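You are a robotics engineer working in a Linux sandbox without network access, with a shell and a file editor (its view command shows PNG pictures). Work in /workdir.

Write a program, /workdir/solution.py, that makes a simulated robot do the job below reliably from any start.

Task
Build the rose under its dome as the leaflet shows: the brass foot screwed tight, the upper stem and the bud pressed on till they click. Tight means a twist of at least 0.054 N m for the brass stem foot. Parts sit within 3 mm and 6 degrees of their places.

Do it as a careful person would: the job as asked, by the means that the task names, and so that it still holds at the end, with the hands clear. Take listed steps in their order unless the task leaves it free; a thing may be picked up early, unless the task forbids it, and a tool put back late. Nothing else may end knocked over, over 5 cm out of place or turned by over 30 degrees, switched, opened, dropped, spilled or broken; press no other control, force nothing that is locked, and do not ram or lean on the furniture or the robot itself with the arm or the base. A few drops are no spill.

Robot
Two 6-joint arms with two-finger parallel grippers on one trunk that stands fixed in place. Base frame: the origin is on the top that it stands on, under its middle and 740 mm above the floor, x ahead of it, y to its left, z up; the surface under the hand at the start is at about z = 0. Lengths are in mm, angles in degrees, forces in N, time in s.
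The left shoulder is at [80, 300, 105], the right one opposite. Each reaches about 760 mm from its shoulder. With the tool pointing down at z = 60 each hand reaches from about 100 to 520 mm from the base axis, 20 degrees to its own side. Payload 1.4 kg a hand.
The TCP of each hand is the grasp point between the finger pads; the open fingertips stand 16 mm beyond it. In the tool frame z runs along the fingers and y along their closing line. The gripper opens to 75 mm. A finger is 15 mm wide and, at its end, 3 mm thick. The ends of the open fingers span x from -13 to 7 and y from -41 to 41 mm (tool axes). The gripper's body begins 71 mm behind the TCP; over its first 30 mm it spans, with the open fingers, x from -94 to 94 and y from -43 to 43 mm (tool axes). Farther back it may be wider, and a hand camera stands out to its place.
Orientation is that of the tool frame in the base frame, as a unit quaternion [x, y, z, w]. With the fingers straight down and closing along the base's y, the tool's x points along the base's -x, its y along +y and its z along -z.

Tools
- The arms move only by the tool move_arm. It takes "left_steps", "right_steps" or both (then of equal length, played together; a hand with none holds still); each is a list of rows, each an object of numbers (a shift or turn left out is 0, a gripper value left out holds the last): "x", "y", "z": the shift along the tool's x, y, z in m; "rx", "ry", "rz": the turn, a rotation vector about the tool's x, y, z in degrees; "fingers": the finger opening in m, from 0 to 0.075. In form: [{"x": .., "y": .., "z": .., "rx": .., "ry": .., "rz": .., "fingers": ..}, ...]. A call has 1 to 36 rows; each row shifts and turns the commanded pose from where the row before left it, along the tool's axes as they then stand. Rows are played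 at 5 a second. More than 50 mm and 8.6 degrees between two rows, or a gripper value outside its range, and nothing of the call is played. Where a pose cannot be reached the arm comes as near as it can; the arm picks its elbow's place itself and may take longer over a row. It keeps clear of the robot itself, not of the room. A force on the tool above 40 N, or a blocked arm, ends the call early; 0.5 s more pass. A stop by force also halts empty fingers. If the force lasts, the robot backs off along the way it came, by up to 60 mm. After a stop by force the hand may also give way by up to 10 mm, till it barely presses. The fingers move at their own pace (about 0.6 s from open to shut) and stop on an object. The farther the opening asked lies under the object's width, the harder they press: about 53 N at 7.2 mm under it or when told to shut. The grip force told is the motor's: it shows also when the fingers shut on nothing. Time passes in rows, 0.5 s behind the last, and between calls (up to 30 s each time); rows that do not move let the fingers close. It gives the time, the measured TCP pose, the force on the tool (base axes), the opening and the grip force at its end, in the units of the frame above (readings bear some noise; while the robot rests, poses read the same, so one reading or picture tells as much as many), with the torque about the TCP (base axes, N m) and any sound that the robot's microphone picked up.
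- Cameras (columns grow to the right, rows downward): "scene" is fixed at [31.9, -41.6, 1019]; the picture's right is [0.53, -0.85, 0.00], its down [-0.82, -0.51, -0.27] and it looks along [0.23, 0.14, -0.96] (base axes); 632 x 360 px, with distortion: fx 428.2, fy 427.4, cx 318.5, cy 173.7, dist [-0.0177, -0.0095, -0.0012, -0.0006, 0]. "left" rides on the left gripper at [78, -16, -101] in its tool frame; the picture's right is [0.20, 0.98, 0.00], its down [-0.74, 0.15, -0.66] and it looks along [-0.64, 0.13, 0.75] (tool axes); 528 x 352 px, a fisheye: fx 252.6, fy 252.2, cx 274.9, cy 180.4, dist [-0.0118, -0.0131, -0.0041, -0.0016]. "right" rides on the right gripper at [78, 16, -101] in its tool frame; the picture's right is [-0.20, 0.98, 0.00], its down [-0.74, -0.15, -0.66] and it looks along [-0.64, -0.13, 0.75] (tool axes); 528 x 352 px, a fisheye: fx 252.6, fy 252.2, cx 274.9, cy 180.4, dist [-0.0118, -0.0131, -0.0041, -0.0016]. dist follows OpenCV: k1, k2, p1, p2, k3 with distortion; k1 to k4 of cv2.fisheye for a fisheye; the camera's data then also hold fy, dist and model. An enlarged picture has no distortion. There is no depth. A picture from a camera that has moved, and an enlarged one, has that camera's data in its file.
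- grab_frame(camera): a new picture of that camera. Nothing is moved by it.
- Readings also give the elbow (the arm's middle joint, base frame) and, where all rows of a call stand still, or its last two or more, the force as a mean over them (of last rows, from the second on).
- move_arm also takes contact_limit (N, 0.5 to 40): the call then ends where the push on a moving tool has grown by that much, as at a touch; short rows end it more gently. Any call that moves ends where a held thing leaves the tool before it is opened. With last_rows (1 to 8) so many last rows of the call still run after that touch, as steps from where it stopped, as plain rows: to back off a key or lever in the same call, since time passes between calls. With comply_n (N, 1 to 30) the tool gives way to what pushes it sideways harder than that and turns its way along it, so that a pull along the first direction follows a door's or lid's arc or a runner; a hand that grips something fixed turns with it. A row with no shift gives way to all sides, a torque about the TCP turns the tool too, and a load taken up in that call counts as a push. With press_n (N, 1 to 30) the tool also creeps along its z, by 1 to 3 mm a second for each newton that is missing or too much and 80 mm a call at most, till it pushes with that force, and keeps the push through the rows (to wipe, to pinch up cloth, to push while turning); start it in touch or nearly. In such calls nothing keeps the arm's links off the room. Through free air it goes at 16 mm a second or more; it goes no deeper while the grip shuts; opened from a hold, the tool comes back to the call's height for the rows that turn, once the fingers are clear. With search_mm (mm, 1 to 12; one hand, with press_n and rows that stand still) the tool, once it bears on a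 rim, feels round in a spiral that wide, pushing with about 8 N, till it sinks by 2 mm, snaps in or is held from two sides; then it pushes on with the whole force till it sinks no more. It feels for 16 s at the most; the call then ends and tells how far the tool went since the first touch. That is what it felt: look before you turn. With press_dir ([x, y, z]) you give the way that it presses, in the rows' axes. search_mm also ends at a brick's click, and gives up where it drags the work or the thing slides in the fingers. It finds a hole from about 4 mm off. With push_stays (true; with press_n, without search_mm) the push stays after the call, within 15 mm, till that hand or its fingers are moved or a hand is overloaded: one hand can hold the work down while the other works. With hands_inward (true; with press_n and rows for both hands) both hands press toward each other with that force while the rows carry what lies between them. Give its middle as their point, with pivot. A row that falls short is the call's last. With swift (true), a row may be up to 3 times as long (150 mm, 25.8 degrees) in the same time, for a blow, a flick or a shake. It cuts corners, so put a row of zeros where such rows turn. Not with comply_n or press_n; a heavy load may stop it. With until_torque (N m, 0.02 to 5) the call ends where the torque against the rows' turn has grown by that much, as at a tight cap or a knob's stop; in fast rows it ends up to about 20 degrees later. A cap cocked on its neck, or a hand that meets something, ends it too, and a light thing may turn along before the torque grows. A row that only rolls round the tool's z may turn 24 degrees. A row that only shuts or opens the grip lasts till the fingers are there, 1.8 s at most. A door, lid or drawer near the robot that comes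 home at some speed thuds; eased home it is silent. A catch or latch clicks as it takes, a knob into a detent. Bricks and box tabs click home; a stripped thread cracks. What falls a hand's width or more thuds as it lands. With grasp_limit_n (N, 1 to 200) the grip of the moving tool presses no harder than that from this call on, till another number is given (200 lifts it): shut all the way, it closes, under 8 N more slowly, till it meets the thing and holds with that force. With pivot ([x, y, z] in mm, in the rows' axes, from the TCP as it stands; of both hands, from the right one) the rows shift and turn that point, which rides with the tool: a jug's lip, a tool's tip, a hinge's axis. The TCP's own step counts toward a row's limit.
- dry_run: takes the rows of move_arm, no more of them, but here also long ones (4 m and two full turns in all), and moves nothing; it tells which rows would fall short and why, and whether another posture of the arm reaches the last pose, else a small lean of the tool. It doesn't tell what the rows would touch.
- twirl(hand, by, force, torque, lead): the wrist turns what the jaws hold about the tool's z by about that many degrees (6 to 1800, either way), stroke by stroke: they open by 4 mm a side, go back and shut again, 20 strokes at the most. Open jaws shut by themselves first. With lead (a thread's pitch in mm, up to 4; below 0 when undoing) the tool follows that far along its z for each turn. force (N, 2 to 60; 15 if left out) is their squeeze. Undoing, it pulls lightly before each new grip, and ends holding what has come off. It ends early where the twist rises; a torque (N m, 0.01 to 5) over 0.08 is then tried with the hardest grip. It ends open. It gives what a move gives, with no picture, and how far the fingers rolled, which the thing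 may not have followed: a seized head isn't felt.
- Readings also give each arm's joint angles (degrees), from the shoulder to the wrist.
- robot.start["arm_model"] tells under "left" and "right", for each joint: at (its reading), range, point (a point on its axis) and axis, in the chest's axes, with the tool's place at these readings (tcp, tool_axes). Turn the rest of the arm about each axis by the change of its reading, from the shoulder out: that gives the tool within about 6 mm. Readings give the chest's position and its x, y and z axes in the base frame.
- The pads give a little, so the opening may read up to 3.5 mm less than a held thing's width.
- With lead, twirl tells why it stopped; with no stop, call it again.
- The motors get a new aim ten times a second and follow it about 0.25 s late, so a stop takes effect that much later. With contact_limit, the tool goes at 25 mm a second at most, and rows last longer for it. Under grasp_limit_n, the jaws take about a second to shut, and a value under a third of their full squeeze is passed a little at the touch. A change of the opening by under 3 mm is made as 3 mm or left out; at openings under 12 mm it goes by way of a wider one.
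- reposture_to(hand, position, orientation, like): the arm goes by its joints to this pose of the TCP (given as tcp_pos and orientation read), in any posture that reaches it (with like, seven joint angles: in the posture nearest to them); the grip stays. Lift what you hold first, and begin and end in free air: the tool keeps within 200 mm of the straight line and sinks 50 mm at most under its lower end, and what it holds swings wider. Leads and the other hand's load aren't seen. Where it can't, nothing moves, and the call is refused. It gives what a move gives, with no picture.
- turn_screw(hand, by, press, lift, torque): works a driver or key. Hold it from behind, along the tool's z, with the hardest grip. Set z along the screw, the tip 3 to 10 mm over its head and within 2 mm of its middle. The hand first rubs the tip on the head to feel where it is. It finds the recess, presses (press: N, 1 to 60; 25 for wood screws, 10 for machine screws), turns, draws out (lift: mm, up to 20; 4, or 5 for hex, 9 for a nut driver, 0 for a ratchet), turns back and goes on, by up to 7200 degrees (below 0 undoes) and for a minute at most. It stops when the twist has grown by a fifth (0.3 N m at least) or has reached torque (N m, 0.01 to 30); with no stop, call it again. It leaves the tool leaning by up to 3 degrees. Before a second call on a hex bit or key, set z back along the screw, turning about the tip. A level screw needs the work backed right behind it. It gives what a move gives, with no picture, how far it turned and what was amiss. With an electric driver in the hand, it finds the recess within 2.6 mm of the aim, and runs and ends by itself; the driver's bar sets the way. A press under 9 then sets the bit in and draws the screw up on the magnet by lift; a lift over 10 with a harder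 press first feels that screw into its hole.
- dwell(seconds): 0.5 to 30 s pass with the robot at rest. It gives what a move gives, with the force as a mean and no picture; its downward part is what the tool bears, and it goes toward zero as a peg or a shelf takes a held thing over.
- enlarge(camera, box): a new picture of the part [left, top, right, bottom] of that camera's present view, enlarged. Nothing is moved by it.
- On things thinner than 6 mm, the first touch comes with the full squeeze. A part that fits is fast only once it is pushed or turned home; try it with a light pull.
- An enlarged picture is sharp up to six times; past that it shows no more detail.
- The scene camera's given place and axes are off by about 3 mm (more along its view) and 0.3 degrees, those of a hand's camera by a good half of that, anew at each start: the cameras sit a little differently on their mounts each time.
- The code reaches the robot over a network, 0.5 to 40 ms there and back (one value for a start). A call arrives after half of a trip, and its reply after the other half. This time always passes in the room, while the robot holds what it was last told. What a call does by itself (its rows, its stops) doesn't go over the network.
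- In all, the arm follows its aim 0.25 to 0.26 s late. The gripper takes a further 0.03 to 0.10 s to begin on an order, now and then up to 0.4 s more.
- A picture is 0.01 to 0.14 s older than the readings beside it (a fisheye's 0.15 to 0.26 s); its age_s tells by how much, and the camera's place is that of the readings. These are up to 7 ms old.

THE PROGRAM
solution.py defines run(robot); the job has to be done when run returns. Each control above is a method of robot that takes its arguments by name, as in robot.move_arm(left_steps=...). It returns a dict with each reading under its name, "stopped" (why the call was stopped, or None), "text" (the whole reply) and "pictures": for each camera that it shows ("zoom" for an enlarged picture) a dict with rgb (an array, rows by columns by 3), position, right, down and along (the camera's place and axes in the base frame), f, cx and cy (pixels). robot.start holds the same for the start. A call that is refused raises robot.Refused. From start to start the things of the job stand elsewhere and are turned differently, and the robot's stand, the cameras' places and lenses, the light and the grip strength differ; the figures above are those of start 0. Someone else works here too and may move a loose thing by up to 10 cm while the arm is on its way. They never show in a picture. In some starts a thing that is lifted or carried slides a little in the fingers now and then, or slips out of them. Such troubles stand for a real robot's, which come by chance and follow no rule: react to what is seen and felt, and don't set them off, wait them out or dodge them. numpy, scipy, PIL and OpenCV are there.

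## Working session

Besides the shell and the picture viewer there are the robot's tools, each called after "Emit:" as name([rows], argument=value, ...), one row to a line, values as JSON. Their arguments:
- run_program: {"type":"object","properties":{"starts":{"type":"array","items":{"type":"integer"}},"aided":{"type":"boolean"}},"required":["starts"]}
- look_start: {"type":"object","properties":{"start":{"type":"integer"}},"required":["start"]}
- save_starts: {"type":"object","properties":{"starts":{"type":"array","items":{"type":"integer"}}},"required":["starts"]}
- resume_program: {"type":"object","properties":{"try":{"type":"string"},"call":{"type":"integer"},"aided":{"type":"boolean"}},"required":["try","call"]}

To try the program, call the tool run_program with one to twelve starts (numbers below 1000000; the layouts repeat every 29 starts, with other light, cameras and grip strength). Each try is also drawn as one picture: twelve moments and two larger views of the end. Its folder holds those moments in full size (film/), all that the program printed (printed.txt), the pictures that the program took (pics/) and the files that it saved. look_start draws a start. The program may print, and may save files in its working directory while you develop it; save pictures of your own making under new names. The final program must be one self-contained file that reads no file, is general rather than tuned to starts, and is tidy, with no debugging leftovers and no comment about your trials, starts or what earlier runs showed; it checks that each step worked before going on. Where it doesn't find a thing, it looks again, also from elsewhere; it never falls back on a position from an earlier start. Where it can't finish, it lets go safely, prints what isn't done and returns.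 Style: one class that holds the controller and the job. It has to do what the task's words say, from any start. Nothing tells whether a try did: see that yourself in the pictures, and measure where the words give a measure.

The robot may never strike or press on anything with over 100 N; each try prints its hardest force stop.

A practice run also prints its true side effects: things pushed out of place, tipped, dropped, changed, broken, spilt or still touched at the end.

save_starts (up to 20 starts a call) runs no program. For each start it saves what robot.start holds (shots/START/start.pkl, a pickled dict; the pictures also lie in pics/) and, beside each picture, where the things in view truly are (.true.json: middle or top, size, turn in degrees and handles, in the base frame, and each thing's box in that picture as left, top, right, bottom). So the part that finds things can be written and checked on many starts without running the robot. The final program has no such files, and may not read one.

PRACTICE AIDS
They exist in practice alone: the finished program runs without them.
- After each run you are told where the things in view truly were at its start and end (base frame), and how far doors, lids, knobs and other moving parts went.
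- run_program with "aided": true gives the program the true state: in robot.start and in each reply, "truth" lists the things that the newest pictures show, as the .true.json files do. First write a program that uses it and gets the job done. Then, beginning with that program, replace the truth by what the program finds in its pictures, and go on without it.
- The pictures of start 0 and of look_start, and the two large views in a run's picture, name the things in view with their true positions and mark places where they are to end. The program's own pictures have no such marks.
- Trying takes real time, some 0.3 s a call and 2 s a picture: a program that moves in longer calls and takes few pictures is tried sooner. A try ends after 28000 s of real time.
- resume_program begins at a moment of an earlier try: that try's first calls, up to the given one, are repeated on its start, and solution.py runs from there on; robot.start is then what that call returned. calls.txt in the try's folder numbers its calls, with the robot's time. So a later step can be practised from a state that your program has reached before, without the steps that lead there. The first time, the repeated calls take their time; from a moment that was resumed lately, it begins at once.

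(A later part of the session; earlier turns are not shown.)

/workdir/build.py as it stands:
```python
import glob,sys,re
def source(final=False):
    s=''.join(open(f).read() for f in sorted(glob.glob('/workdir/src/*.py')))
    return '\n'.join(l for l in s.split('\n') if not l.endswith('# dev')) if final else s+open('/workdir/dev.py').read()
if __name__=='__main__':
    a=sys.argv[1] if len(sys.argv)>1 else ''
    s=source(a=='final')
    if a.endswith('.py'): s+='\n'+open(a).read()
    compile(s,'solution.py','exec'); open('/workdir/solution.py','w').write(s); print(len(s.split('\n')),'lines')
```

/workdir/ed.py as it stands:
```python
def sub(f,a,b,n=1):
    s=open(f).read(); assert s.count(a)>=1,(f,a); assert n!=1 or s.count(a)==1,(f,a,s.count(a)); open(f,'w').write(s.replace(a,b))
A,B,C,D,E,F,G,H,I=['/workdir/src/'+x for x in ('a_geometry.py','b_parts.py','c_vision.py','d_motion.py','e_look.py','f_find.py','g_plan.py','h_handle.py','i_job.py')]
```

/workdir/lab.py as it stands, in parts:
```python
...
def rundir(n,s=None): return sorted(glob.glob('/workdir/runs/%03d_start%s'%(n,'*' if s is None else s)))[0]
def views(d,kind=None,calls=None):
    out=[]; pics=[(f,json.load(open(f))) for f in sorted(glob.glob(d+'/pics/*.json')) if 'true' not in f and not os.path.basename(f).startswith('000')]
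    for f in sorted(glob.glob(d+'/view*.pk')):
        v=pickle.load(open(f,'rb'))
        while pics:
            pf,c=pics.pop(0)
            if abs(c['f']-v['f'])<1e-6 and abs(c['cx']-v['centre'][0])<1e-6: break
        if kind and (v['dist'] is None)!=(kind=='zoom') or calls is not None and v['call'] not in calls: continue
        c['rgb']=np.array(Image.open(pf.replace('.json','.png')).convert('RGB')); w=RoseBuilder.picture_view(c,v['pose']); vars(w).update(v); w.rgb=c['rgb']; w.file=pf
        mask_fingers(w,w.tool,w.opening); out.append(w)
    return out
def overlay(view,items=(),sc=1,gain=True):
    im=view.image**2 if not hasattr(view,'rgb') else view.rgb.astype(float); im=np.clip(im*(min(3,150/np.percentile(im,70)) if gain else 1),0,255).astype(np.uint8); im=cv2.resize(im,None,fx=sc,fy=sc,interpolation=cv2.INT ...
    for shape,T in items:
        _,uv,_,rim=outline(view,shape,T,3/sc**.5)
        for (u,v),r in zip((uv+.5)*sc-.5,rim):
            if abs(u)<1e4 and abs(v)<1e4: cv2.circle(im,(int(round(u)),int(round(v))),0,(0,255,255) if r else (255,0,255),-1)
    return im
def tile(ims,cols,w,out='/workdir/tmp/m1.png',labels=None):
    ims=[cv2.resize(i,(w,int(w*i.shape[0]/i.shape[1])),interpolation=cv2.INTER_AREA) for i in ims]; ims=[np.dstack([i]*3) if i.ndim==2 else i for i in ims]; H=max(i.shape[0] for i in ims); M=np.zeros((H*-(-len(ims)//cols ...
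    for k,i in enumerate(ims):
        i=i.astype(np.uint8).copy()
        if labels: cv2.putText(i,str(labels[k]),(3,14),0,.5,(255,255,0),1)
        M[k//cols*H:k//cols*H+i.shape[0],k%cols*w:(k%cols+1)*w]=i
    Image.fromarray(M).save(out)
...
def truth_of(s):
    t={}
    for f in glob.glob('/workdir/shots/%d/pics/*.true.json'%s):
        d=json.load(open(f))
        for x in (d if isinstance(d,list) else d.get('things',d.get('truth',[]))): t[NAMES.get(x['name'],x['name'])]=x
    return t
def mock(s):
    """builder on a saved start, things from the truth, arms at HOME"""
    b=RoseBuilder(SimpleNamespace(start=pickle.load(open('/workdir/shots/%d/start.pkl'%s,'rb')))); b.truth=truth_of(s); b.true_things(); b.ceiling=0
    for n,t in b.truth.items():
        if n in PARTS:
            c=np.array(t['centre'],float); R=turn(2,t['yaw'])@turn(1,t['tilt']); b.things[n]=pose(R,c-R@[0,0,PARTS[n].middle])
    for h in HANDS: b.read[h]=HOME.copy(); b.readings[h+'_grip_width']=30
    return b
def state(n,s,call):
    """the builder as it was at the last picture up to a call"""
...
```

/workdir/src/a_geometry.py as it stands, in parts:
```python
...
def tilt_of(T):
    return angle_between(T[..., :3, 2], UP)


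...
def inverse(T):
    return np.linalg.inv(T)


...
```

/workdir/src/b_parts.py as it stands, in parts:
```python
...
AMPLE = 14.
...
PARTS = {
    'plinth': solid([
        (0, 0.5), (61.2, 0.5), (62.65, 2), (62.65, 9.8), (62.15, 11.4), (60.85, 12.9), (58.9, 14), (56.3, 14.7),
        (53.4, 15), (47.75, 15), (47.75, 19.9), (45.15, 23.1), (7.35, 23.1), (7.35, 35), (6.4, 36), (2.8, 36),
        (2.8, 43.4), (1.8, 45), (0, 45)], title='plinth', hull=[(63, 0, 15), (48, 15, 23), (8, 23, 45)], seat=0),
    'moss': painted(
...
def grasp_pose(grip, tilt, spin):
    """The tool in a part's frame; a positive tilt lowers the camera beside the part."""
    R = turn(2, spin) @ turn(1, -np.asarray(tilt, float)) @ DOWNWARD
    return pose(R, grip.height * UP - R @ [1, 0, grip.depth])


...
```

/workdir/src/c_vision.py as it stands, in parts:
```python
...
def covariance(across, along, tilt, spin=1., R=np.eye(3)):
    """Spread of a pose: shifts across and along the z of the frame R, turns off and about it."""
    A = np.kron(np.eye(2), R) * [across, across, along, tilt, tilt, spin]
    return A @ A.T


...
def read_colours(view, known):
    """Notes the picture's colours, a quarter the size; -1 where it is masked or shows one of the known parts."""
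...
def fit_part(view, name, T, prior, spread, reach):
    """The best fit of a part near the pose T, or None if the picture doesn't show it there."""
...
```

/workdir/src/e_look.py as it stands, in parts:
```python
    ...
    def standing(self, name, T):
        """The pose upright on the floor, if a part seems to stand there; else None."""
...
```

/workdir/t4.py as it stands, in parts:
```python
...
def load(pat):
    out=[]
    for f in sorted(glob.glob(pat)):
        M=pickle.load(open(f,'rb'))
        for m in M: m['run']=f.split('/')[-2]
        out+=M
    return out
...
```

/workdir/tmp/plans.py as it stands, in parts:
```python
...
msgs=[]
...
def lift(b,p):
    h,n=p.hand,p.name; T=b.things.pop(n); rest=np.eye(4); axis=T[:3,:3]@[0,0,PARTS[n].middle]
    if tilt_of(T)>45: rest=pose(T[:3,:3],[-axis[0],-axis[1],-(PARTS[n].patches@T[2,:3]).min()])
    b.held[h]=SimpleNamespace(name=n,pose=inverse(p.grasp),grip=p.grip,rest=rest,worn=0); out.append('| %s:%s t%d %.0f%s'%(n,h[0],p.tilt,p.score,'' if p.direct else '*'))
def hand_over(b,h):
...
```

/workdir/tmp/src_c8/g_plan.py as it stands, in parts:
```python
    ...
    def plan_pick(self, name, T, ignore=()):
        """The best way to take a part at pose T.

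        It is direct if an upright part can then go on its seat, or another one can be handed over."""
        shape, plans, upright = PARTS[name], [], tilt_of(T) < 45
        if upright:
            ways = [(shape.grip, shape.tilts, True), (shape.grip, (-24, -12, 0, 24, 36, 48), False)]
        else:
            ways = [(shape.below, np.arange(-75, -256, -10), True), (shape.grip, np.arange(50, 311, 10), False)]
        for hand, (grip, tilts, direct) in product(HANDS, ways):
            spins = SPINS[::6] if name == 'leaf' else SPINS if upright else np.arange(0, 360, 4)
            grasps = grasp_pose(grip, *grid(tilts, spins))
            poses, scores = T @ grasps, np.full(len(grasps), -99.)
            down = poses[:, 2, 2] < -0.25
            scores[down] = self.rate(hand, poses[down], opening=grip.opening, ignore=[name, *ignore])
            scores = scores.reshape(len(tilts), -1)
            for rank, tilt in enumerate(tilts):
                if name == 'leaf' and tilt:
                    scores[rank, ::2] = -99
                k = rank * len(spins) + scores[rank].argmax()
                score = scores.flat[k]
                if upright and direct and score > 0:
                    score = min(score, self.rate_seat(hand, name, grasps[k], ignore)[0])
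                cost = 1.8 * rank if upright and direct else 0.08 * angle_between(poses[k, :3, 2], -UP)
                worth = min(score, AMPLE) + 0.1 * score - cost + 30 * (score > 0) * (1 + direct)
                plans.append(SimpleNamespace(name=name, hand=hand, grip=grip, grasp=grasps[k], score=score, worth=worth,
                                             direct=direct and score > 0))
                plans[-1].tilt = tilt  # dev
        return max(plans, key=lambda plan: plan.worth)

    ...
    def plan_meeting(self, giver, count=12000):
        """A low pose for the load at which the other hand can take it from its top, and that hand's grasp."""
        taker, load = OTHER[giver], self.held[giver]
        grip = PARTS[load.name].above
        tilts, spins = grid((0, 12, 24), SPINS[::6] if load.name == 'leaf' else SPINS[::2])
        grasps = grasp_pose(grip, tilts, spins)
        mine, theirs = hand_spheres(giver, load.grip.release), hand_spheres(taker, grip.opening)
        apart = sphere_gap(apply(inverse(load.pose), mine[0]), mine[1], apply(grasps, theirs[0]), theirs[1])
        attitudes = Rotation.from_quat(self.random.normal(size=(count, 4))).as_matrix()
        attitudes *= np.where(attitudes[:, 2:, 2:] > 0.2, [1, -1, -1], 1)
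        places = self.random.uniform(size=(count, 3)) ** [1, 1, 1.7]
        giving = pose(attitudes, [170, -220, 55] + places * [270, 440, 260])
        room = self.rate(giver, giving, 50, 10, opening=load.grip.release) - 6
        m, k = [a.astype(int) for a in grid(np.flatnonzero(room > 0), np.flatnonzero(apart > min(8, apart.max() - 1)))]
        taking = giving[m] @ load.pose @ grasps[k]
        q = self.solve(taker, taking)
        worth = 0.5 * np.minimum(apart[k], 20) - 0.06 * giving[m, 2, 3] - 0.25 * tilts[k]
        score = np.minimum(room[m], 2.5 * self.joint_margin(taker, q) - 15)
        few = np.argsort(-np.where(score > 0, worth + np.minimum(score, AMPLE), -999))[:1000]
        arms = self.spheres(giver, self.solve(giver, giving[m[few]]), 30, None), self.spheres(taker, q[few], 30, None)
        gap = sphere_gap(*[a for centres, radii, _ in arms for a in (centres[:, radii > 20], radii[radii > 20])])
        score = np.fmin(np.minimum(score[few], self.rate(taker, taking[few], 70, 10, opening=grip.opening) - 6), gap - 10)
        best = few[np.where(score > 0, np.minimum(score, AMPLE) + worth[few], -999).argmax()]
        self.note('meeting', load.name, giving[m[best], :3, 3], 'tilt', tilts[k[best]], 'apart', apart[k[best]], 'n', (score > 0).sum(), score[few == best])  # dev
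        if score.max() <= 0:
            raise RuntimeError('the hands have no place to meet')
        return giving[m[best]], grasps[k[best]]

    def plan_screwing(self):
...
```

```bash
cd /workdir; cat > tmp/t2.py <<'EOF'
exec(open('/workdir/lab.py').read())
import re
ims=[];lab=[]
for n,s in ((43,29),(43,33),(43,36),(43,41),(40,38)):
    d=rundir(n,s); tr_=truth_of(s-29)
    for name in ('cup','bud'):
        L=[l.split() for l in open(d+'/dev.log') if re.match(r' *\d+ +\d+ measure %s'%name,l)][:2]
        calls=[int(l[0]) for l in L]; vs=views(d,'zoom',calls); b=state(n,s,calls[0]); T=vs[0].things[name]; pl=vs[0].things['plinth'][:3,3]-[*tr_['plinth']['centre'][:2],9]
        U=b.standing(name,T); T=T if U is None else U
        out=[]
        for v,reach in zip(vs,(10,4)):
            read_colours(v,{}); P=b.standing(name,T)
            f=fit_part(v,name,T,T if P is None else P,covariance(reach,1.2,.6,4),reach)
            if f is None: out.append('NONE'); ims.append(overlay(v,[(PARTS[name],T)])); lab.append('%d none'%s); continue
            T=f.pose; ims.append(overlay(v,[(PARTS[name],T)])); lab.append('%d %.2f'%(s,f.quality))
            out.append('%s t%.1f q%.2f l%.2f'%(T[:3,3]-[*tr_[name]['centre'][:2],9 if T[2,3]<30 else 41],tilt_of(T),f.quality,f.likeness))
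        print(s,name,*out,'plinth err',pl)
tile(ims,5,320,labels=lab)
EOF
python tmp/t2.py
```

```text
29 cup NONE NONE plinth err [ 4.86 -0.91 -0.38]
29 bud NONE NONE plinth err [ 3.52 -1.93 -0.91]
33 cup NONE NONE plinth err [ 2.06  1.38 -0.47]
33 bud NONE NONE plinth err [ 2.51  0.52 -0.46]
36 cup [-0.33 -0.91 -0.18] t0.1 q0.48 l0.91 [1.45 0.23 0.02] t0.3 q0.47 l0.91 plinth err [ 0.03  2.91 -0.16]
36 bud [-1.69 -1.43 -0.3 ] t0.1 q0.48 l0.92 [-1.56 -0.41  0.03] t0.6 q0.54 l0.93 plinth err [ 0.9   3.04 -0.29]
41 cup NONE NONE plinth err [ 0.87 -0.35 -0.81]
41 bud NONE NONE plinth err [ 1.12 -1.4  -0.89]
38 cup [ 0.88 -0.72 -0.03] t0.4 q0.53 l0.88 [ 1.3  -0.04 -0.06] t0.7 q0.60 l0.89 plinth err [ 2.62  4.49 -0.08]
38 bud [ 0.66 -1.22 -0.15] t0.4 q0.37 l0.90 [ 0.75 -0.92 -0.5 ] t0.5 q0.36 l0.92 plinth err [ 1.85  4.29 -0.23]
```

View /workdir/tmp/m1.png

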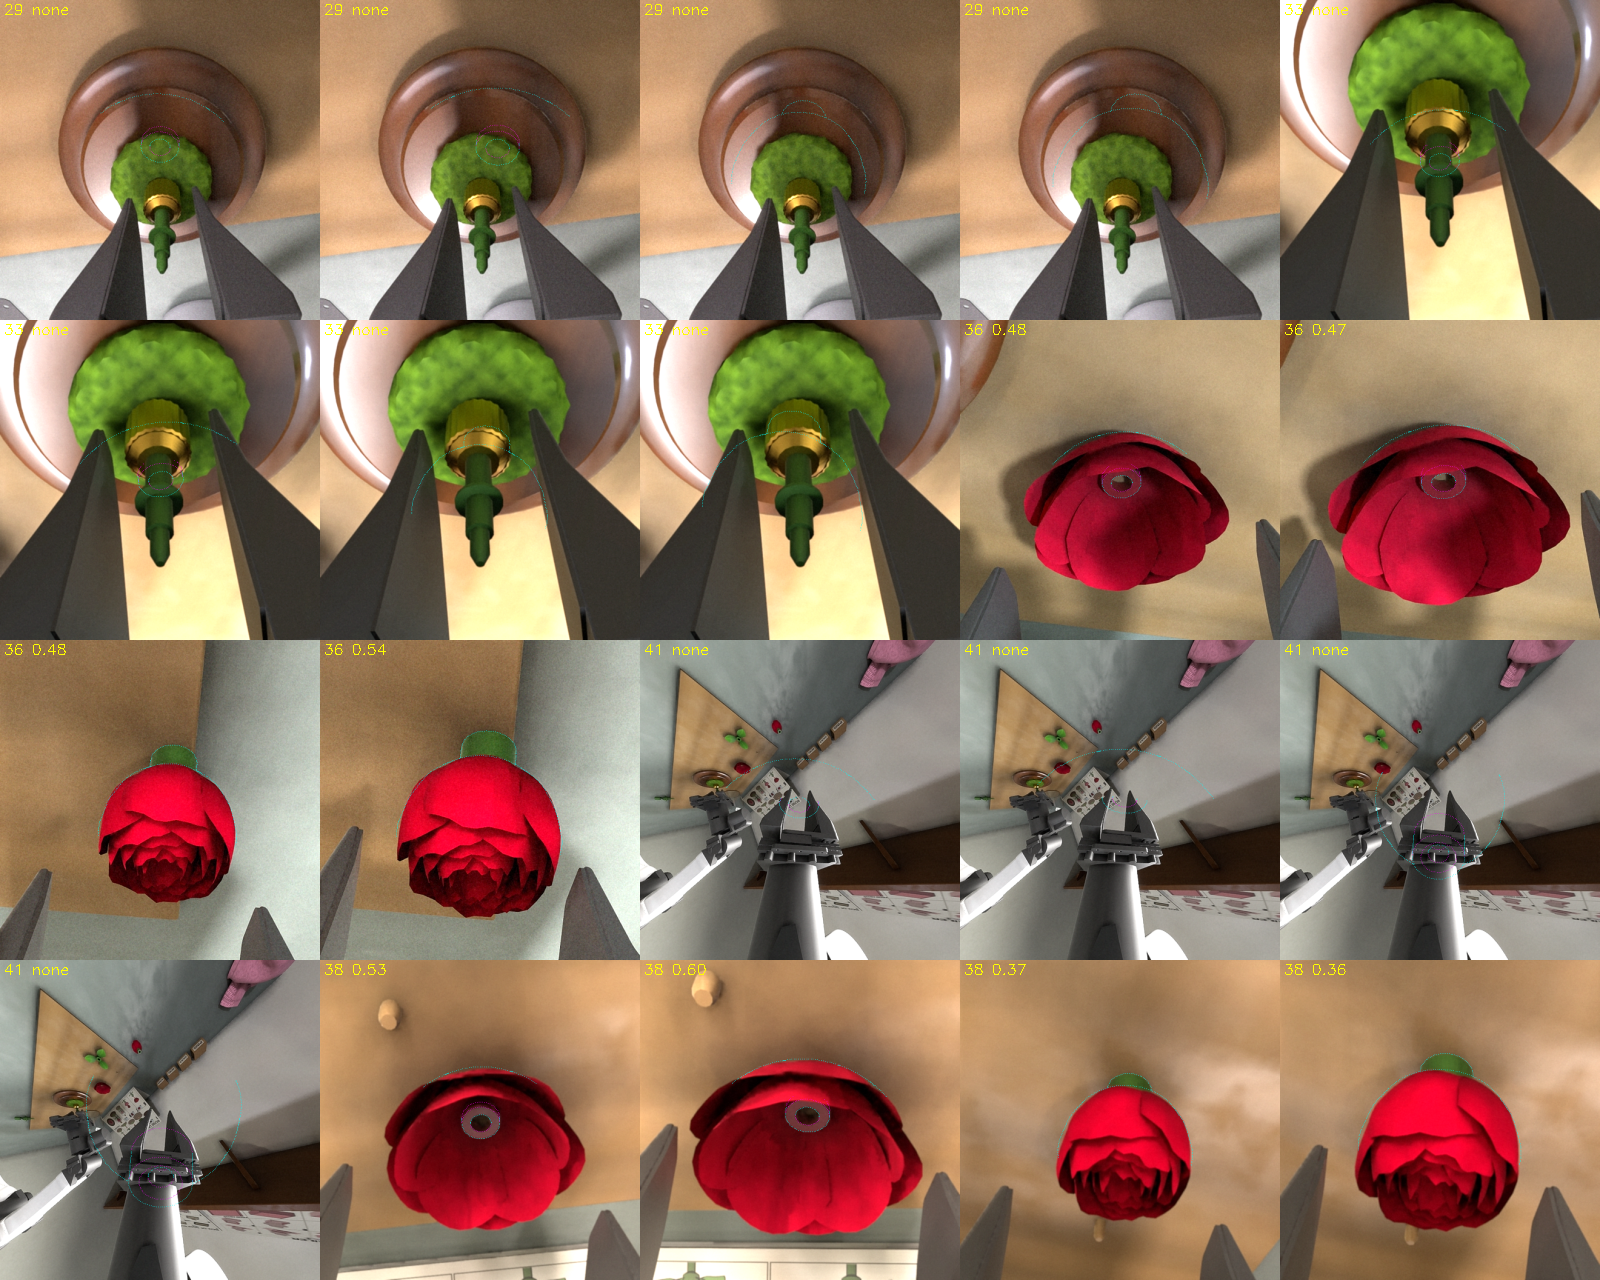

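```bash
cd /workdir; ls runs/043_start29/pics | tail -3; ls runs/043_start29/pics | wc -l; python - <<'EOF'
s=open('/workdir/lab.py').read()
s=s.replace("for f in sorted(glob.glob(d+'/pics/*.json')) if","for f in sorted(glob.glob(d+'/pics/*.json'),key=lambda f:int(os.path.basename(f).split('_')[0])) if")
open('/workdir/lab.py','w').write(s)
EOF
python tmp/t2.py
```

```text
984_zoom.png
986_zoom.json
986_zoom.png
746
29 cup [-0.89 -1.13 -0.13] t0.5 q0.57 l0.93 [0.76 0.5  0.14] t0.3 q0.43 l0.93 plinth err [ 4.86 -0.91 -0.38]
29 bud [ 1.64 -1.95 -0.13] t0.1 q0.42 l0.90 [ 1.3   0.02 -0.14] t0.2 q0.40 l0.89 plinth err [ 3.52 -1.93 -0.91]
33 cup [-1.32 -0.21 -0.07] t0.3 q0.38 l0.88 [-1.08 -0.44 -0.01] t2.7 q0.47 l0.89 plinth err [ 2.06  1.38 -0.47]
33 bud [-0.01 -0.23 -0.18] t0.4 q0.50 l0.91 [ 0.13  0.37 -0.48] t0.2 q0.50 l0.91 plinth err [ 2.51  0.52 -0.46]
36 cup [-0.33 -0.91 -0.18] t0.1 q0.48 l0.91 [1.45 0.23 0.02] t0.3 q0.47 l0.91 plinth err [ 0.03  2.91 -0.16]
36 bud [-1.69 -1.43 -0.3 ] t0.1 q0.48 l0.92 [-1.56 -0.41  0.03] t0.6 q0.54 l0.93 plinth err [ 0.9   3.04 -0.29]
41 cup [-1.73 -1.06 -0.17] t0.4 q0.54 l0.92 [-1.01  0.31 -0.15] t0.3 q0.42 l0.93 plinth err [ 0.87 -0.35 -0.81]
41 bud [0.34 0.11 0.07] t179.2 q0.62 l0.91 [ 0.5  -0.15 -0.05] t179.2 q0.58 l0.93 plinth err [ 1.12 -1.4  -0.89]
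38 cup [ 0.88 -0.72 -0.03] t0.4 q0.53 l0.88 [ 1.3  -0.04 -0.06] t0.7 q0.60 l0.89 plinth err [ 2.62  4.49 -0.08]
38 bud [ 0.66 -1.22 -0.15] t0.4 q0.37 l0.90 [ 0.75 -0.92 -0.5 ] t0.5 q0.36 l0.92 plinth err [ 1.85  4.29 -0.23]
```

```bash
cd /workdir; sed -i 's/pose=inverse(p.grasp),grip/pose=inverse(p.grasp),taken=inverse(p.grasp),grip/' tmp/plans.py; cat > tmp/t3.py <<'EOF'
__name__='x'
exec(open('/workdir/tmp/plans.py').read())
b=mock(12); 
for name in ('bud','cup','leaf','moss'):
  for tilt in (-175,-160,-145,-200,-215):
    for h in ('left',):
        G=grasp_pose(PARTS[name].below,tilt,0.); b.held[h]=SimpleNamespace(name=name,pose=inverse(G),grip=PARTS[name].below,rest=np.eye(4),worn=0); r=[]
        t0=time.time()
        for k in range(3):
            try: b.plan_meeting(h); m=msgs[-1]; r.append('(%d,%d,%d) t%d a%d n%d s%.0f'%(*m[2],m[4],m[6],m[8],m[9][0]))
            except RuntimeError: r.append('-')
        print(name,tilt,h,'%.1fs'%((time.time()-t0)/3),r,flush=True); b.held[h]=None
EOF
python tmp/t3.py
```

```text
bud -175 left 1.5s ['(395,-6,265) t24 a20 n7 s2', '(230,-34,306) t24 a24 n4 s8', '(258,35,306) t24 a24 n6 s6']
bud -160 left 1.5s ['(382,-24,274) t12 a25 n16 s7', '(382,168,282) t12 a25 n7 s4', '(396,-46,285) t12 a25 n5 s7']
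bud -145 left 1.7s ['(361,36,271) t0 a25 n85 s9', '(299,214,113) t0 a21 n143 s10', '(370,167,248) t0 a21 n67 s7']
bud -200 left 1.8s ['(414,-197,235) t12 a16 n48 s11', '(409,48,155) t24 a16 n70 s9', '(332,171,146) t24 a19 n48 s8']
bud -215 left 1.9s ['(437,27,140) t24 a22 n229 s13', '(283,56,164) t0 a20 n219 s12', '(349,-103,160) t12 a21 n209 s12']
cup -175 left 1.4s ['(327,-163,148) t24 a18 n8 s9', '(384,60,283) t24 a23 n6 s5', '(309,-139,152) t24 a31 n6 s5']
cup -160 left 1.5s ['(346,209,148) t0 a32 n9 s4', '(323,-20,256) t0 a32 n5 s9', '(328,136,301) t12 a22 n18 s9']
cup -145 left 1.7s ['(305,95,102) t0 a20 n140 s7', '(337,204,131) t0 a32 n110 s9', '(383,154,116) t0 a20 n92 s12']
cup -200 left 1.6s ['(314,-101,235) t0 a26 n63 s13', '(306,94,219) t0 a24 n37 s8', '(309,-177,161) t0 a24 n57 s2']
cup -215 left 1.7s ['(369,173,176) t0 a25 n153 s10', '(340,106,199) t0 a25 n239 s12', '(292,-126,204) t0 a25 n192 s16']
leaf -175 left 1.5s ['(353,54,259) t24 a1 n6 s8', '(269,-83,271) t24 a1 n1 s7', '(329,-73,298) t24 a1 n5 s9']
leaf -160 left 1.4s ['(285,191,217) t12 a2 n3 s4', '(341,-13,269) t24 a2 n3 s9', '(334,-141,104) t24 a2 n2 s8']
leaf -145 left 1.4s ['-', '(335,119,269) t24 a4 n2 s8', '-']
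leaf -200 left 1.5s ['(407,79,249) t24 a2 n16 s13', '(370,4,238) t12 a2 n16 s13', '(278,-65,189) t12 a2 n18 s10']
leaf -215 left 1.4s ['(341,212,287) t24 a4 n6 s7', '(274,15,172) t24 a4 n10 s14', '(335,-23,194) t24 a4 n7 s11']
moss -175 left 1.4s ['(324,-111,273) t24 a32 n7 s8', '(316,-99,225) t24 a32 n8 s3', '(325,-94,268) t24 a32 n4 s9']
moss -160 left 1.4s ['(306,144,231) t0 a31 n18 s5', '(356,-41,265) t0 a19 n12 s5', '(367,-79,303) t0 a19 n9 s6']
moss -145 left 1.6s ['(309,178,152) t0 a20 n122 s12', '(274,132,178) t0 a31 n167 s10', '(396,161,126) t0 a20 n48 s11']
moss -200 left 1.3s ['(435,-101,215) t12 a25 n34 s12', '(396,64,178) t12 a26 n23 s10', '(347,-100,264) t12 a15 n48 s15']
moss -215 left 1.6s ['(391,-61,198) t0 a23 n206 s13', '(403,-36,186) t0 a23 n213 s16', '(337,-80,178) t0 a23 n150 s13']
```

```bash
cd /workdir; cat > tmp/e1.py <<'EOF'
exec(open('/workdir/ed.py').read())
sub(G,"""                worth = min(score, AMPLE) + 0.1 * score - cost""","""                cost += 0.3 * max(0, 28 - abs(tilt + 180))
                worth = min(score, AMPLE) + 0.1 * score - cost""")
sub(G,"""        if score.max() <= 0:
            raise RuntimeError('the hands have no place to meet')
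        return giving[m[best]], grasps[k[best]]
""","""        if score.max() > 0:
            return giving[m[best]], grasps[k[best]]
        if count > 30000:
            raise RuntimeError('the hands have no place to meet')
        return self.plan_meeting(giver, 3 * count)
""")
EOF
python tmp/e1.py; python build.py; (python tmp/plans.py 12 13 1 2 3 5 > tmp/p1.txt &) ; python tmp/plans.py 6 8 10 11 14 7; sleep 5; cat tmp/p1.txt
```

```text
2172 lines
6 7s | moss:r t0 15 | foot:r t-245 18 meet(355,184,71) t0 a21 n448 s15 park(333,172) | foot:l t12 29 screw r t0 130 | leaf:l t12 3 | stem:r t-85 22 meet(429,68,90) t0 a10 n414 s12 park(268,197) | stem:l t18 25 | cup:l t0 23* park(288,152) | cup:r t18 16 | bud:r t18 23 | dome:r t53 23
8 4s | moss:l t0 15 | leaf:l t12 24 | stem:r t-115 24 meet(243,-137,96) t0 a9 n371 s12 park(283,240) | stem:l t12 23 | cup:l t18 28 | bud:l t18 20 | dome:r t53 29
10 7s | moss:l t0 15 | foot:l t90 21* park(254,264) | foot:l t-95 24 meet(271,198,60) t0 a26 n310 s16 park(264,-104) | foot:r t0 15 screw l t0 170 | leaf:l t6 18 | stem:r t-85 26 meet(320,-173,55) t0 a10 n326 s14 park(272,292) | stem:l t12 27 | cup:l t18 30 | bud:l t18 22 | dome:l t53 27
11 6s | moss:l t0 15 | foot:r t-95 30 meet(284,-133,118) t0 a24 n415 s14 park(280,277) | foot:l t12 28 screw l t6 170 | leaf:l t12 7 | stem:r t-95 21 meet(249,-146,77) t0 a14 n413 s14 park(346,269) | stem:l t18 27 | cup:l t18 2 | bud:l t24 28 | dome:l t61 29
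14 7s | moss:l t0 15 | dome:l t53 30 park(356,-60) | foot:r t-135 5 meet(319,-98,184) t0 a24 n81 s10 park(202,204) | foot:l t0 25 screw r t0 130 | leaf:l t6 22 | stem:r t-85 21 meet(283,-188,55) t0 a10 n159 s15 park(224,314) | stem:l t12 26 | cup:l t12 14 | bud:l t18 24 | dome:r t53 30
7 6s | moss:l t0 15 | foot:l t-255 28 meet(362,82,55) t0 a19 n225 s14 park(428,-314) | foot:r t0 24 screw r t0 170 | leaf:l t36 3* | stem:r t-85 25 meet(230,-159,77) t0 a10 n503 s12 park(252,170) | stem:l t18 28 | cup:r t18 28 | bud:l t24 29 | dome:r t53 28
12 9s | moss:r t0 15 | foot:l t-245 10 meet(260,55,109) t0 a21 n258 s14 park(242,-295) | foot:r t0 23 screw r t0 170 | leaf:l t12 19 | stem:r t80 10* park(260,-221) | stem:r t-75 22 meet(328,114,83) t12 a8 n122 s12 park(317,209) | stem:l t18 30 | cup:l t18 15 | bud:l t-145 30 meet(247,131,129) t0 a19 n46 s6 park(330,-296) | bud:r t18 20 | dome:r t53 30
13 7s | moss:r t0 15 | foot:r t-105 23 meet(439,-11,86) t0 a26 n441 s12 park(255,106) | foot:r t0 17 screw r t0 170 | leaf:l t0 24* park(277,105) | leaf:r t12 26 | stem:r t-85 21 meet(433,23,66) t0 a10 n527 s12 park(299,103) | stem:r t12 23 | cup:r t12 16 | bud:r t24 30 | dome:r t53 29
1 6s | moss:r t0 15 | foot:l t-75 24 meet(417,119,64) t0 a20 n456 s14 park(306,-284) | foot:r t0 25 screw r t0 170 | leaf:l t12 3 | stem:r t-85 8 meet(359,58,55) t0 a9 n447 s13 park(287,201) | stem:l t18 25 | cup:r t18 3 | bud:l t24 25 | dome:r t53 29
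2 1s | moss:l t0 15 | leaf:l t6 21 | cup:l t18 29 | bud:l t18 23 | dome:l t53 28
3 5s | moss:l t0 15 | foot:l t-255 27 meet(203,120,100) t0 a19 n182 s15 park(361,-247) | foot:r t0 22 screw r t0 170 | leaf:l t6 14 | stem:r t-255 19 meet(201,67,58) t12 a7 n294 s14 park(246,275) | stem:l t12 24 | cup:l t18 28 | bud:l t18 20 | dome:r t53 29
5 6s | moss:l t0 15 | foot:r t-255 8 meet(329,138,55) t0 a19 n530 s14 park(295,65) | foot:r t0 21 screw r t0 170 | leaf:l t12 8 | stem:r t-245 24 meet(342,149,73) t0 a8 n481 s14 park(222,194) | stem:l t18 25 | cup:r t18 19 | bud:l t24 28 | dome:r t53 29
```

Emit:
run_program(starts=[30,31,35,42], aided=true)

```text
start 30: the program ran to its end; ended at 33 s after 18 calls; force stops 0; side effects: none; picture: runs/044_start30/film.png
truly, at the start (base frame, mm): round plinth middle [310.0, -64.0, 32.0], turned -93.0 degrees; moss ring middle [302.0, 46.0, 15.0], turned 77.0 degrees; leaf trio middle [275.0, 237.0, 16.0], turned 135.0 degrees; petal cup middle [403.0, 82.0, 23.0], turned 143.0 degrees; clear dome middle [405.0, -204.0, 100.0], turned -93.0 degrees; brass stem foot middle [268.0, -148.0, 16.0], turned 163.0 degrees; upper stem middle [171.0, -264.0, 8.0], turned -102.0 degrees; inner bud middle [377.0, 316.0, 20.0], turned -95.0 degrees; rose dome board middle [340.0, -66.0, 9.0], turned -93.0 degrees; kraft stock box middle [688.0, 304.0, 23.0], turned -88.0 degrees; kraft stock box middle [688.0, 396.0, 23.0], turned -94.0 degrees; rose dome leaflet middle [610.0, 3.0, 133.0], turned -89.0 degrees; kraft stock box middle [688.0, 488.0, 23.0], turned -87.0 degrees
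truly, at the end (base frame, mm): round plinth middle [310.0, -64.0, 32.0], turned -93.0 degrees; moss ring middle [302.0, 46.0, 15.0], turned 77.0 degrees; leaf trio middle [275.0, 237.0, 16.0], turned 135.0 degrees; petal cup middle [403.0, 82.0, 23.0], turned 143.0 degrees; clear dome middle [405.0, -204.0, 100.0], turned -93.0 degrees; brass stem foot middle [268.0, -148.0, 16.0], turned 163.0 degrees; upper stem middle [171.0, -264.0, 8.0], turned -102.0 degrees; inner bud middle [377.0, 316.0, 20.0], turned -95.0 degrees; rose dome board middle [340.0, -66.0, 9.0], turned -93.0 degrees
  5    10 TROUBLE out of reach for the right arm
  8    16 TROUBLE out of reach for the right arm
  9    17 TROUBLE out of reach for the right arm
 10    18 TROUBLE out of reach for the right arm
 11    19 TROUBLE out of reach for the right arm
 12    19 TROUBLE out of reach for the right arm
 13    20 TROUBLE out of reach for the right arm
 14    21 TROUBLE out of reach for the right arm
 15    22 TROUBLE out of reach for the right arm
 16    22 TROUBLE out of reach for the right arm
Stopped, because out of reach for the right arm. Not done: moss ring, brass foot, leaf trio, upper stem, petal cup, bud, dome.
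 18    33 END []

start 31: the program ran to its end; ended at 1827 s after 888 calls; force stops 0; side effects: none; picture: runs/044_start31/film.png
truly, at the start (base frame, mm): round plinth middle [290.0, 72.0, 32.0], turned 90.0 degrees; moss ring middle [317.0, 198.0, 15.0], turned 24.0 degrees; leaf trio middle [342.0, 292.0, 16.0], turned -113.0 degrees; petal cup middle [411.0, 194.0, 23.0], turned -121.0 degrees; clear dome middle [413.0, -80.0, 100.0], turned -89.0 degrees; brass stem foot middle [263.0, -43.0, 16.0], turned 131.0 degrees; upper stem middle [165.0, -26.0, 8.0], turned -170.0 degrees; inner bud middle [291.0, 427.0, 20.0], turned 55.0 degrees; rose dome board middle [340.0, 55.0, 9.0], turned -89.0 degrees; rose dome leaflet middle [628.0, 102.0, 133.0], turned -90.0 degrees; kraft stock box middle [688.0, 404.0, 23.0], turned -88.0 degrees; kraft stock box middle [688.0, 496.0, 23.0], turned -94.0 degrees; kraft stock box middle [688.0, 588.0, 23.0], turned -87.0 degrees
truly, at the end (base frame, mm): round plinth middle [289.0, 72.0, 32.0], turned 89.0 degrees; moss ring middle [289.0, 72.0, 38.0], turned 10.0 degrees; leaf trio middle [285.0, 65.0, 88.0], turned -122.0 degrees; petal cup middle [289.0, 72.0, 133.0], turned -151.0 degrees; clear dome middle [290.0, 71.0, 115.0], turned -98.0 degrees; brass stem foot middle [289.0, 72.0, 73.0], turned 46.0 degrees; upper stem middle [289.0, 72.0, 114.0], turned 4.0 degrees; inner bud middle [289.0, 72.0, 147.0], turned -23.0 degrees; rose dome board middle [340.0, 55.0, 9.0], turned -89.0 degrees
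888  1827 END ['moss', 'foot', 'leaf', 'stem', 'cup', 'bud', 'dome']

start 35: the program ran to its end; ended at 2109 s after 998 calls; force stops 0; side effects: none; picture: runs/044_start35/film.png
truly, at the start (base frame, mm): round plinth middle [262.0, -93.0, 32.0], turned -180.0 degrees; moss ring middle [279.0, 51.0, 15.0], turned 114.0 degrees; leaf trio middle [239.0, 285.0, 7.0], turned 168.0 degrees; petal cup middle [404.0, 99.0, 23.0], turned 105.0 degrees; clear dome middle [402.0, -142.0, 100.0], turned 168.0 degrees; brass stem foot middle [294.0, -180.0, 16.0], turned 27.0 degrees; upper stem middle [206.0, -233.0, 18.0], turned 104.0 degrees; inner bud middle [196.0, 65.0, 29.0], turned -87.0 degrees; rose dome board middle [326.0, -47.0, 9.0], turned -92.0 degrees; kraft stock box middle [688.0, 304.0, 23.0], turned -88.0 degrees; rose dome leaflet middle [602.0, -44.0, 133.0], turned -88.0 degrees; kraft stock box middle [688.0, 396.0, 23.0], turned -94.0 degrees
truly, at the end (base frame, mm): round plinth middle [262.0, -93.0, 32.0], turned 180.0 degrees; moss ring middle [262.0, -94.0, 38.0], turned 14.0 degrees; leaf trio middle [270.0, -96.0, 88.0], turned -18.0 degrees; petal cup middle [263.0, -93.0, 133.0], turned -105.0 degrees; clear dome middle [263.0, -93.0, 115.0], turned -160.0 degrees; brass stem foot middle [262.0, -93.0, 73.0], turned -162.0 degrees; upper stem middle [262.0, -93.0, 114.0], turned 113.0 degrees; inner bud middle [262.0, -93.0, 147.0], turned -107.0 degrees; rose dome board middle [326.0, -47.0, 9.0], turned -92.0 degrees
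 92   229 TROUBLE the dome has been moved
998  2109 END ['moss', 'foot', 'leaf', 'stem', 'cup', 'bud', 'dome']

start 42: the program ran to its end; ended at 1990 s after 944 calls; force stops 0; side effects: none; picture: runs/044_start42/film.png
truly, at the start (base frame, mm): round plinth middle [319.0, -140.0, 32.0], turned -97.0 degrees; moss ring middle [264.0, -1.0, 15.0], turned -93.0 degrees; leaf trio middle [356.0, 182.0, 9.0], turned -87.0 degrees; petal cup middle [401.0, -23.0, 23.0], turned 81.0 degrees; clear dome middle [399.0, -273.0, 100.0], turned -83.0 degrees; brass stem foot middle [314.0, -254.0, 16.0], turned -90.0 degrees; upper stem middle [221.0, -175.0, 18.0], turned 107.0 degrees; inner bud middle [405.0, 91.0, 29.0], turned -93.0 degrees; rose dome board middle [331.0, -140.0, 9.0], turned -93.0 degrees; kraft stock box middle [688.0, 296.0, 23.0], turned -94.0 degrees; kraft stock box middle [688.0, 204.0, 23.0], turned -88.0 degrees; kraft stock box middle [688.0, 388.0, 23.0], turned -87.0 degrees; rose dome leaflet middle [626.0, -135.0, 133.0], turned -90.0 degrees
truly, at the end (base frame, mm): round plinth middle [319.0, -142.0, 32.0], turned -100.0 degrees; moss ring middle [319.0, -142.0, 38.0], turned -99.0 degrees; leaf trio middle [323.0, -149.0, 88.0], turned -59.0 degrees; petal cup middle [319.0, -142.0, 133.0], turned 93.0 degrees; clear dome middle [318.0, -142.0, 115.0], turned -63.0 degrees; brass stem foot middle [319.0, -142.0, 73.0], turned 162.0 degrees; upper stem middle [319.0, -142.0, 114.0], turned -163.0 degrees; inner bud middle [319.0, -142.0, 147.0], turned -114.0 degrees; rose dome board middle [332.0, -141.0, 9.0], turned -93.0 degrees
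944  1990 END ['moss', 'foot', 'leaf', 'stem', 'cup', 'bud', 'dome']
```

```bash
cd /workdir; cat runs/044_start30/dev.log | cut -c1-250 | head -30; head -c 1500 runs/044_start30/calls.txt; python - <<'EOF'
import pickle
for s in range(15):
    r=pickle.load(open('/workdir/shots/%d/start.pkl'%s,'rb')); print(s,r['left_tcp_pos'],r['left_joint angles'],r['right_tcp_pos'],r['right_joint angles'])
EOF
```

```text
  5    10 TROUBLE out of reach for the right arm
  8    16 TROUBLE out of reach for the right arm
  9    17 TROUBLE out of reach for the right arm
 10    18 TROUBLE out of reach for the right arm
 11    19 TROUBLE out of reach for the right arm
 12    19 TROUBLE out of reach for the right arm
 13    20 TROUBLE out of reach for the right arm
 14    21 TROUBLE out of reach for the right arm
 15    22 TROUBLE out of reach for the right arm
 16    22 TROUBLE out of reach for the right arm
 18    33 END []
1 0.8 s reposture_to
2 3.7 s move_arm
3 6.6 s move_arm
4 7.3 s reposture_to
5 10.3 s move_arm
6 13.0 s move_arm
7 15.7 s move_arm
8 16.4 s reposture_to
9 17.2 s reposture_to
10 17.9 s reposture_to
11 18.6 s reposture_to
12 19.4 s reposture_to
13 20.1 s reposture_to
14 20.8 s reposture_to
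15 21.6 s reposture_to
16 22.3 s reposture_to
17 27.5 s move_arm
18 32.6 s move_arm
0 [398.5, 292.4, 115.4] [0.7, 24.9, 0.0, 76.4, 78.9, 89.0, 0.9] [401.1, -293.2, 122.7] [0.6, 25.6, 0.0, 73.7, 80.8, 89.0, 1.0]
1 [399.1, 292.3, 108.8] [0.6, 24.8, 0.0, 77.9, 77.3, 88.9, 1.1] [308.3, -293.0, 124.2] [0.8, 4.4, 0.0, 100.2, 75.4, 89.0, 1.1]
2 [398.1, 291.7, 115.1] [0.7, 24.8, 0.0, 76.7, 78.7, 88.8, 0.9] [398.4, -291.4, 122.3] [0.6, 25.6, 0.0, 73.9, 81.2, 88.7, 1.0]
3 [399.3, 291.9, 114.2] [0.6, 24.9, 0.0, 76.6, 78.5, 88.7, 0.9] [399.5, -292.9, 122.0] [0.5, 25.6, 0.0, 73.9, 81.0, 89.0, 1.1]
4 [399.2, 292.1, 119.5] [0.7, 24.9, 0.0, 75.5, 79.6, 89.0, 1.1] [400.9, -293.0, 122.3] [0.6, 25.6, 0.0, 73.8, 80.8, 89.1, 0.9]
5 [400.6, 293.3, 118.9] [0.5, 24.9, 0.0, 75.4, 79.3, 89.0, 1.2] [399.3, -292.6, 125.4] [0.6, 24.9, 0.0, 74.0, 80.9, 88.9, 1.2]
6 [398.4, 292.0, 115.8] [0.6, 24.8, 0.0, 76.4, 78.9, 88.7, 1.1] [400.8, -292.1, 122.5] [0.7, 25.6, 0.0, 73.8, 80.7, 89.0, 1.1]
7 [398.9, 292.9, 124.0] [0.6, 25.0, 0.0, 74.2, 80.8, 88.9, 0.9] [398.8, -293.1, 124.9] [0.6, 25.0, 0.0, 74.0, 81.1, 88.9, -0.1]
8 [399.3, 291.7, 113.6] [0.7, 24.8, 0.0, 76.9, 78.2, 88.7, 1.1] [399.0, -293.2, 122.1] [0.5, 25.6, 0.0, 73.9, 81.2, 89.1, 1.2]
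9 [399.2, 292.1, 115.9] [0.7, 24.9, 0.0, 76.2, 78.8, 89.0, 1.0] [399.5, -292.5, 123.1] [0.5, 25.4, 0.0, 73.9, 81.0, 88.8, 1.2]
10 [400.0, 292.1, 116.6] [0.6, 24.8, 0.0, 76.1, 78.7, 88.7, 1.0] [398.6, -293.1, 123.2] [0.5, 25.5, 0.0, 73.8, 81.3, 89.0, 0.9]
11 [398.1, 292.0, 120.2] [0.7, 25.0, 0.0, 75.2, 80.1, 88.9, 1.1] [399.7, -291.5, 122.7] [0.7, 25.6, 0.0, 73.8, 81.0, 88.7, 0.8]
12 [400.4, 291.4, 116.4] [0.7, 25.0, 0.0, 76.0, 78.8, 88.9, 1.2] [399.8, -292.4, 123.0] [0.5, 25.3, 0.0, 74.0, 80.8, 88.7, 0.9]
13 [400.5, 292.6, 127.9] [0.5, 25.1, 0.0, 73.2, 81.4, 88.9, 1.1] [309.1, -293.2, 128.9] [0.7, 3.7, 0.0, 99.7, 75.7, 88.7, -0.2]
14 [399.7, 292.5, 105.5] [0.5, 24.8, 0.0, 78.7, 76.4, 88.8, 0.9] [399.3, -293.4, 123.6] [0.5, 25.4, 0.0, 73.9, 81.1, 89.1, 1.2]
```

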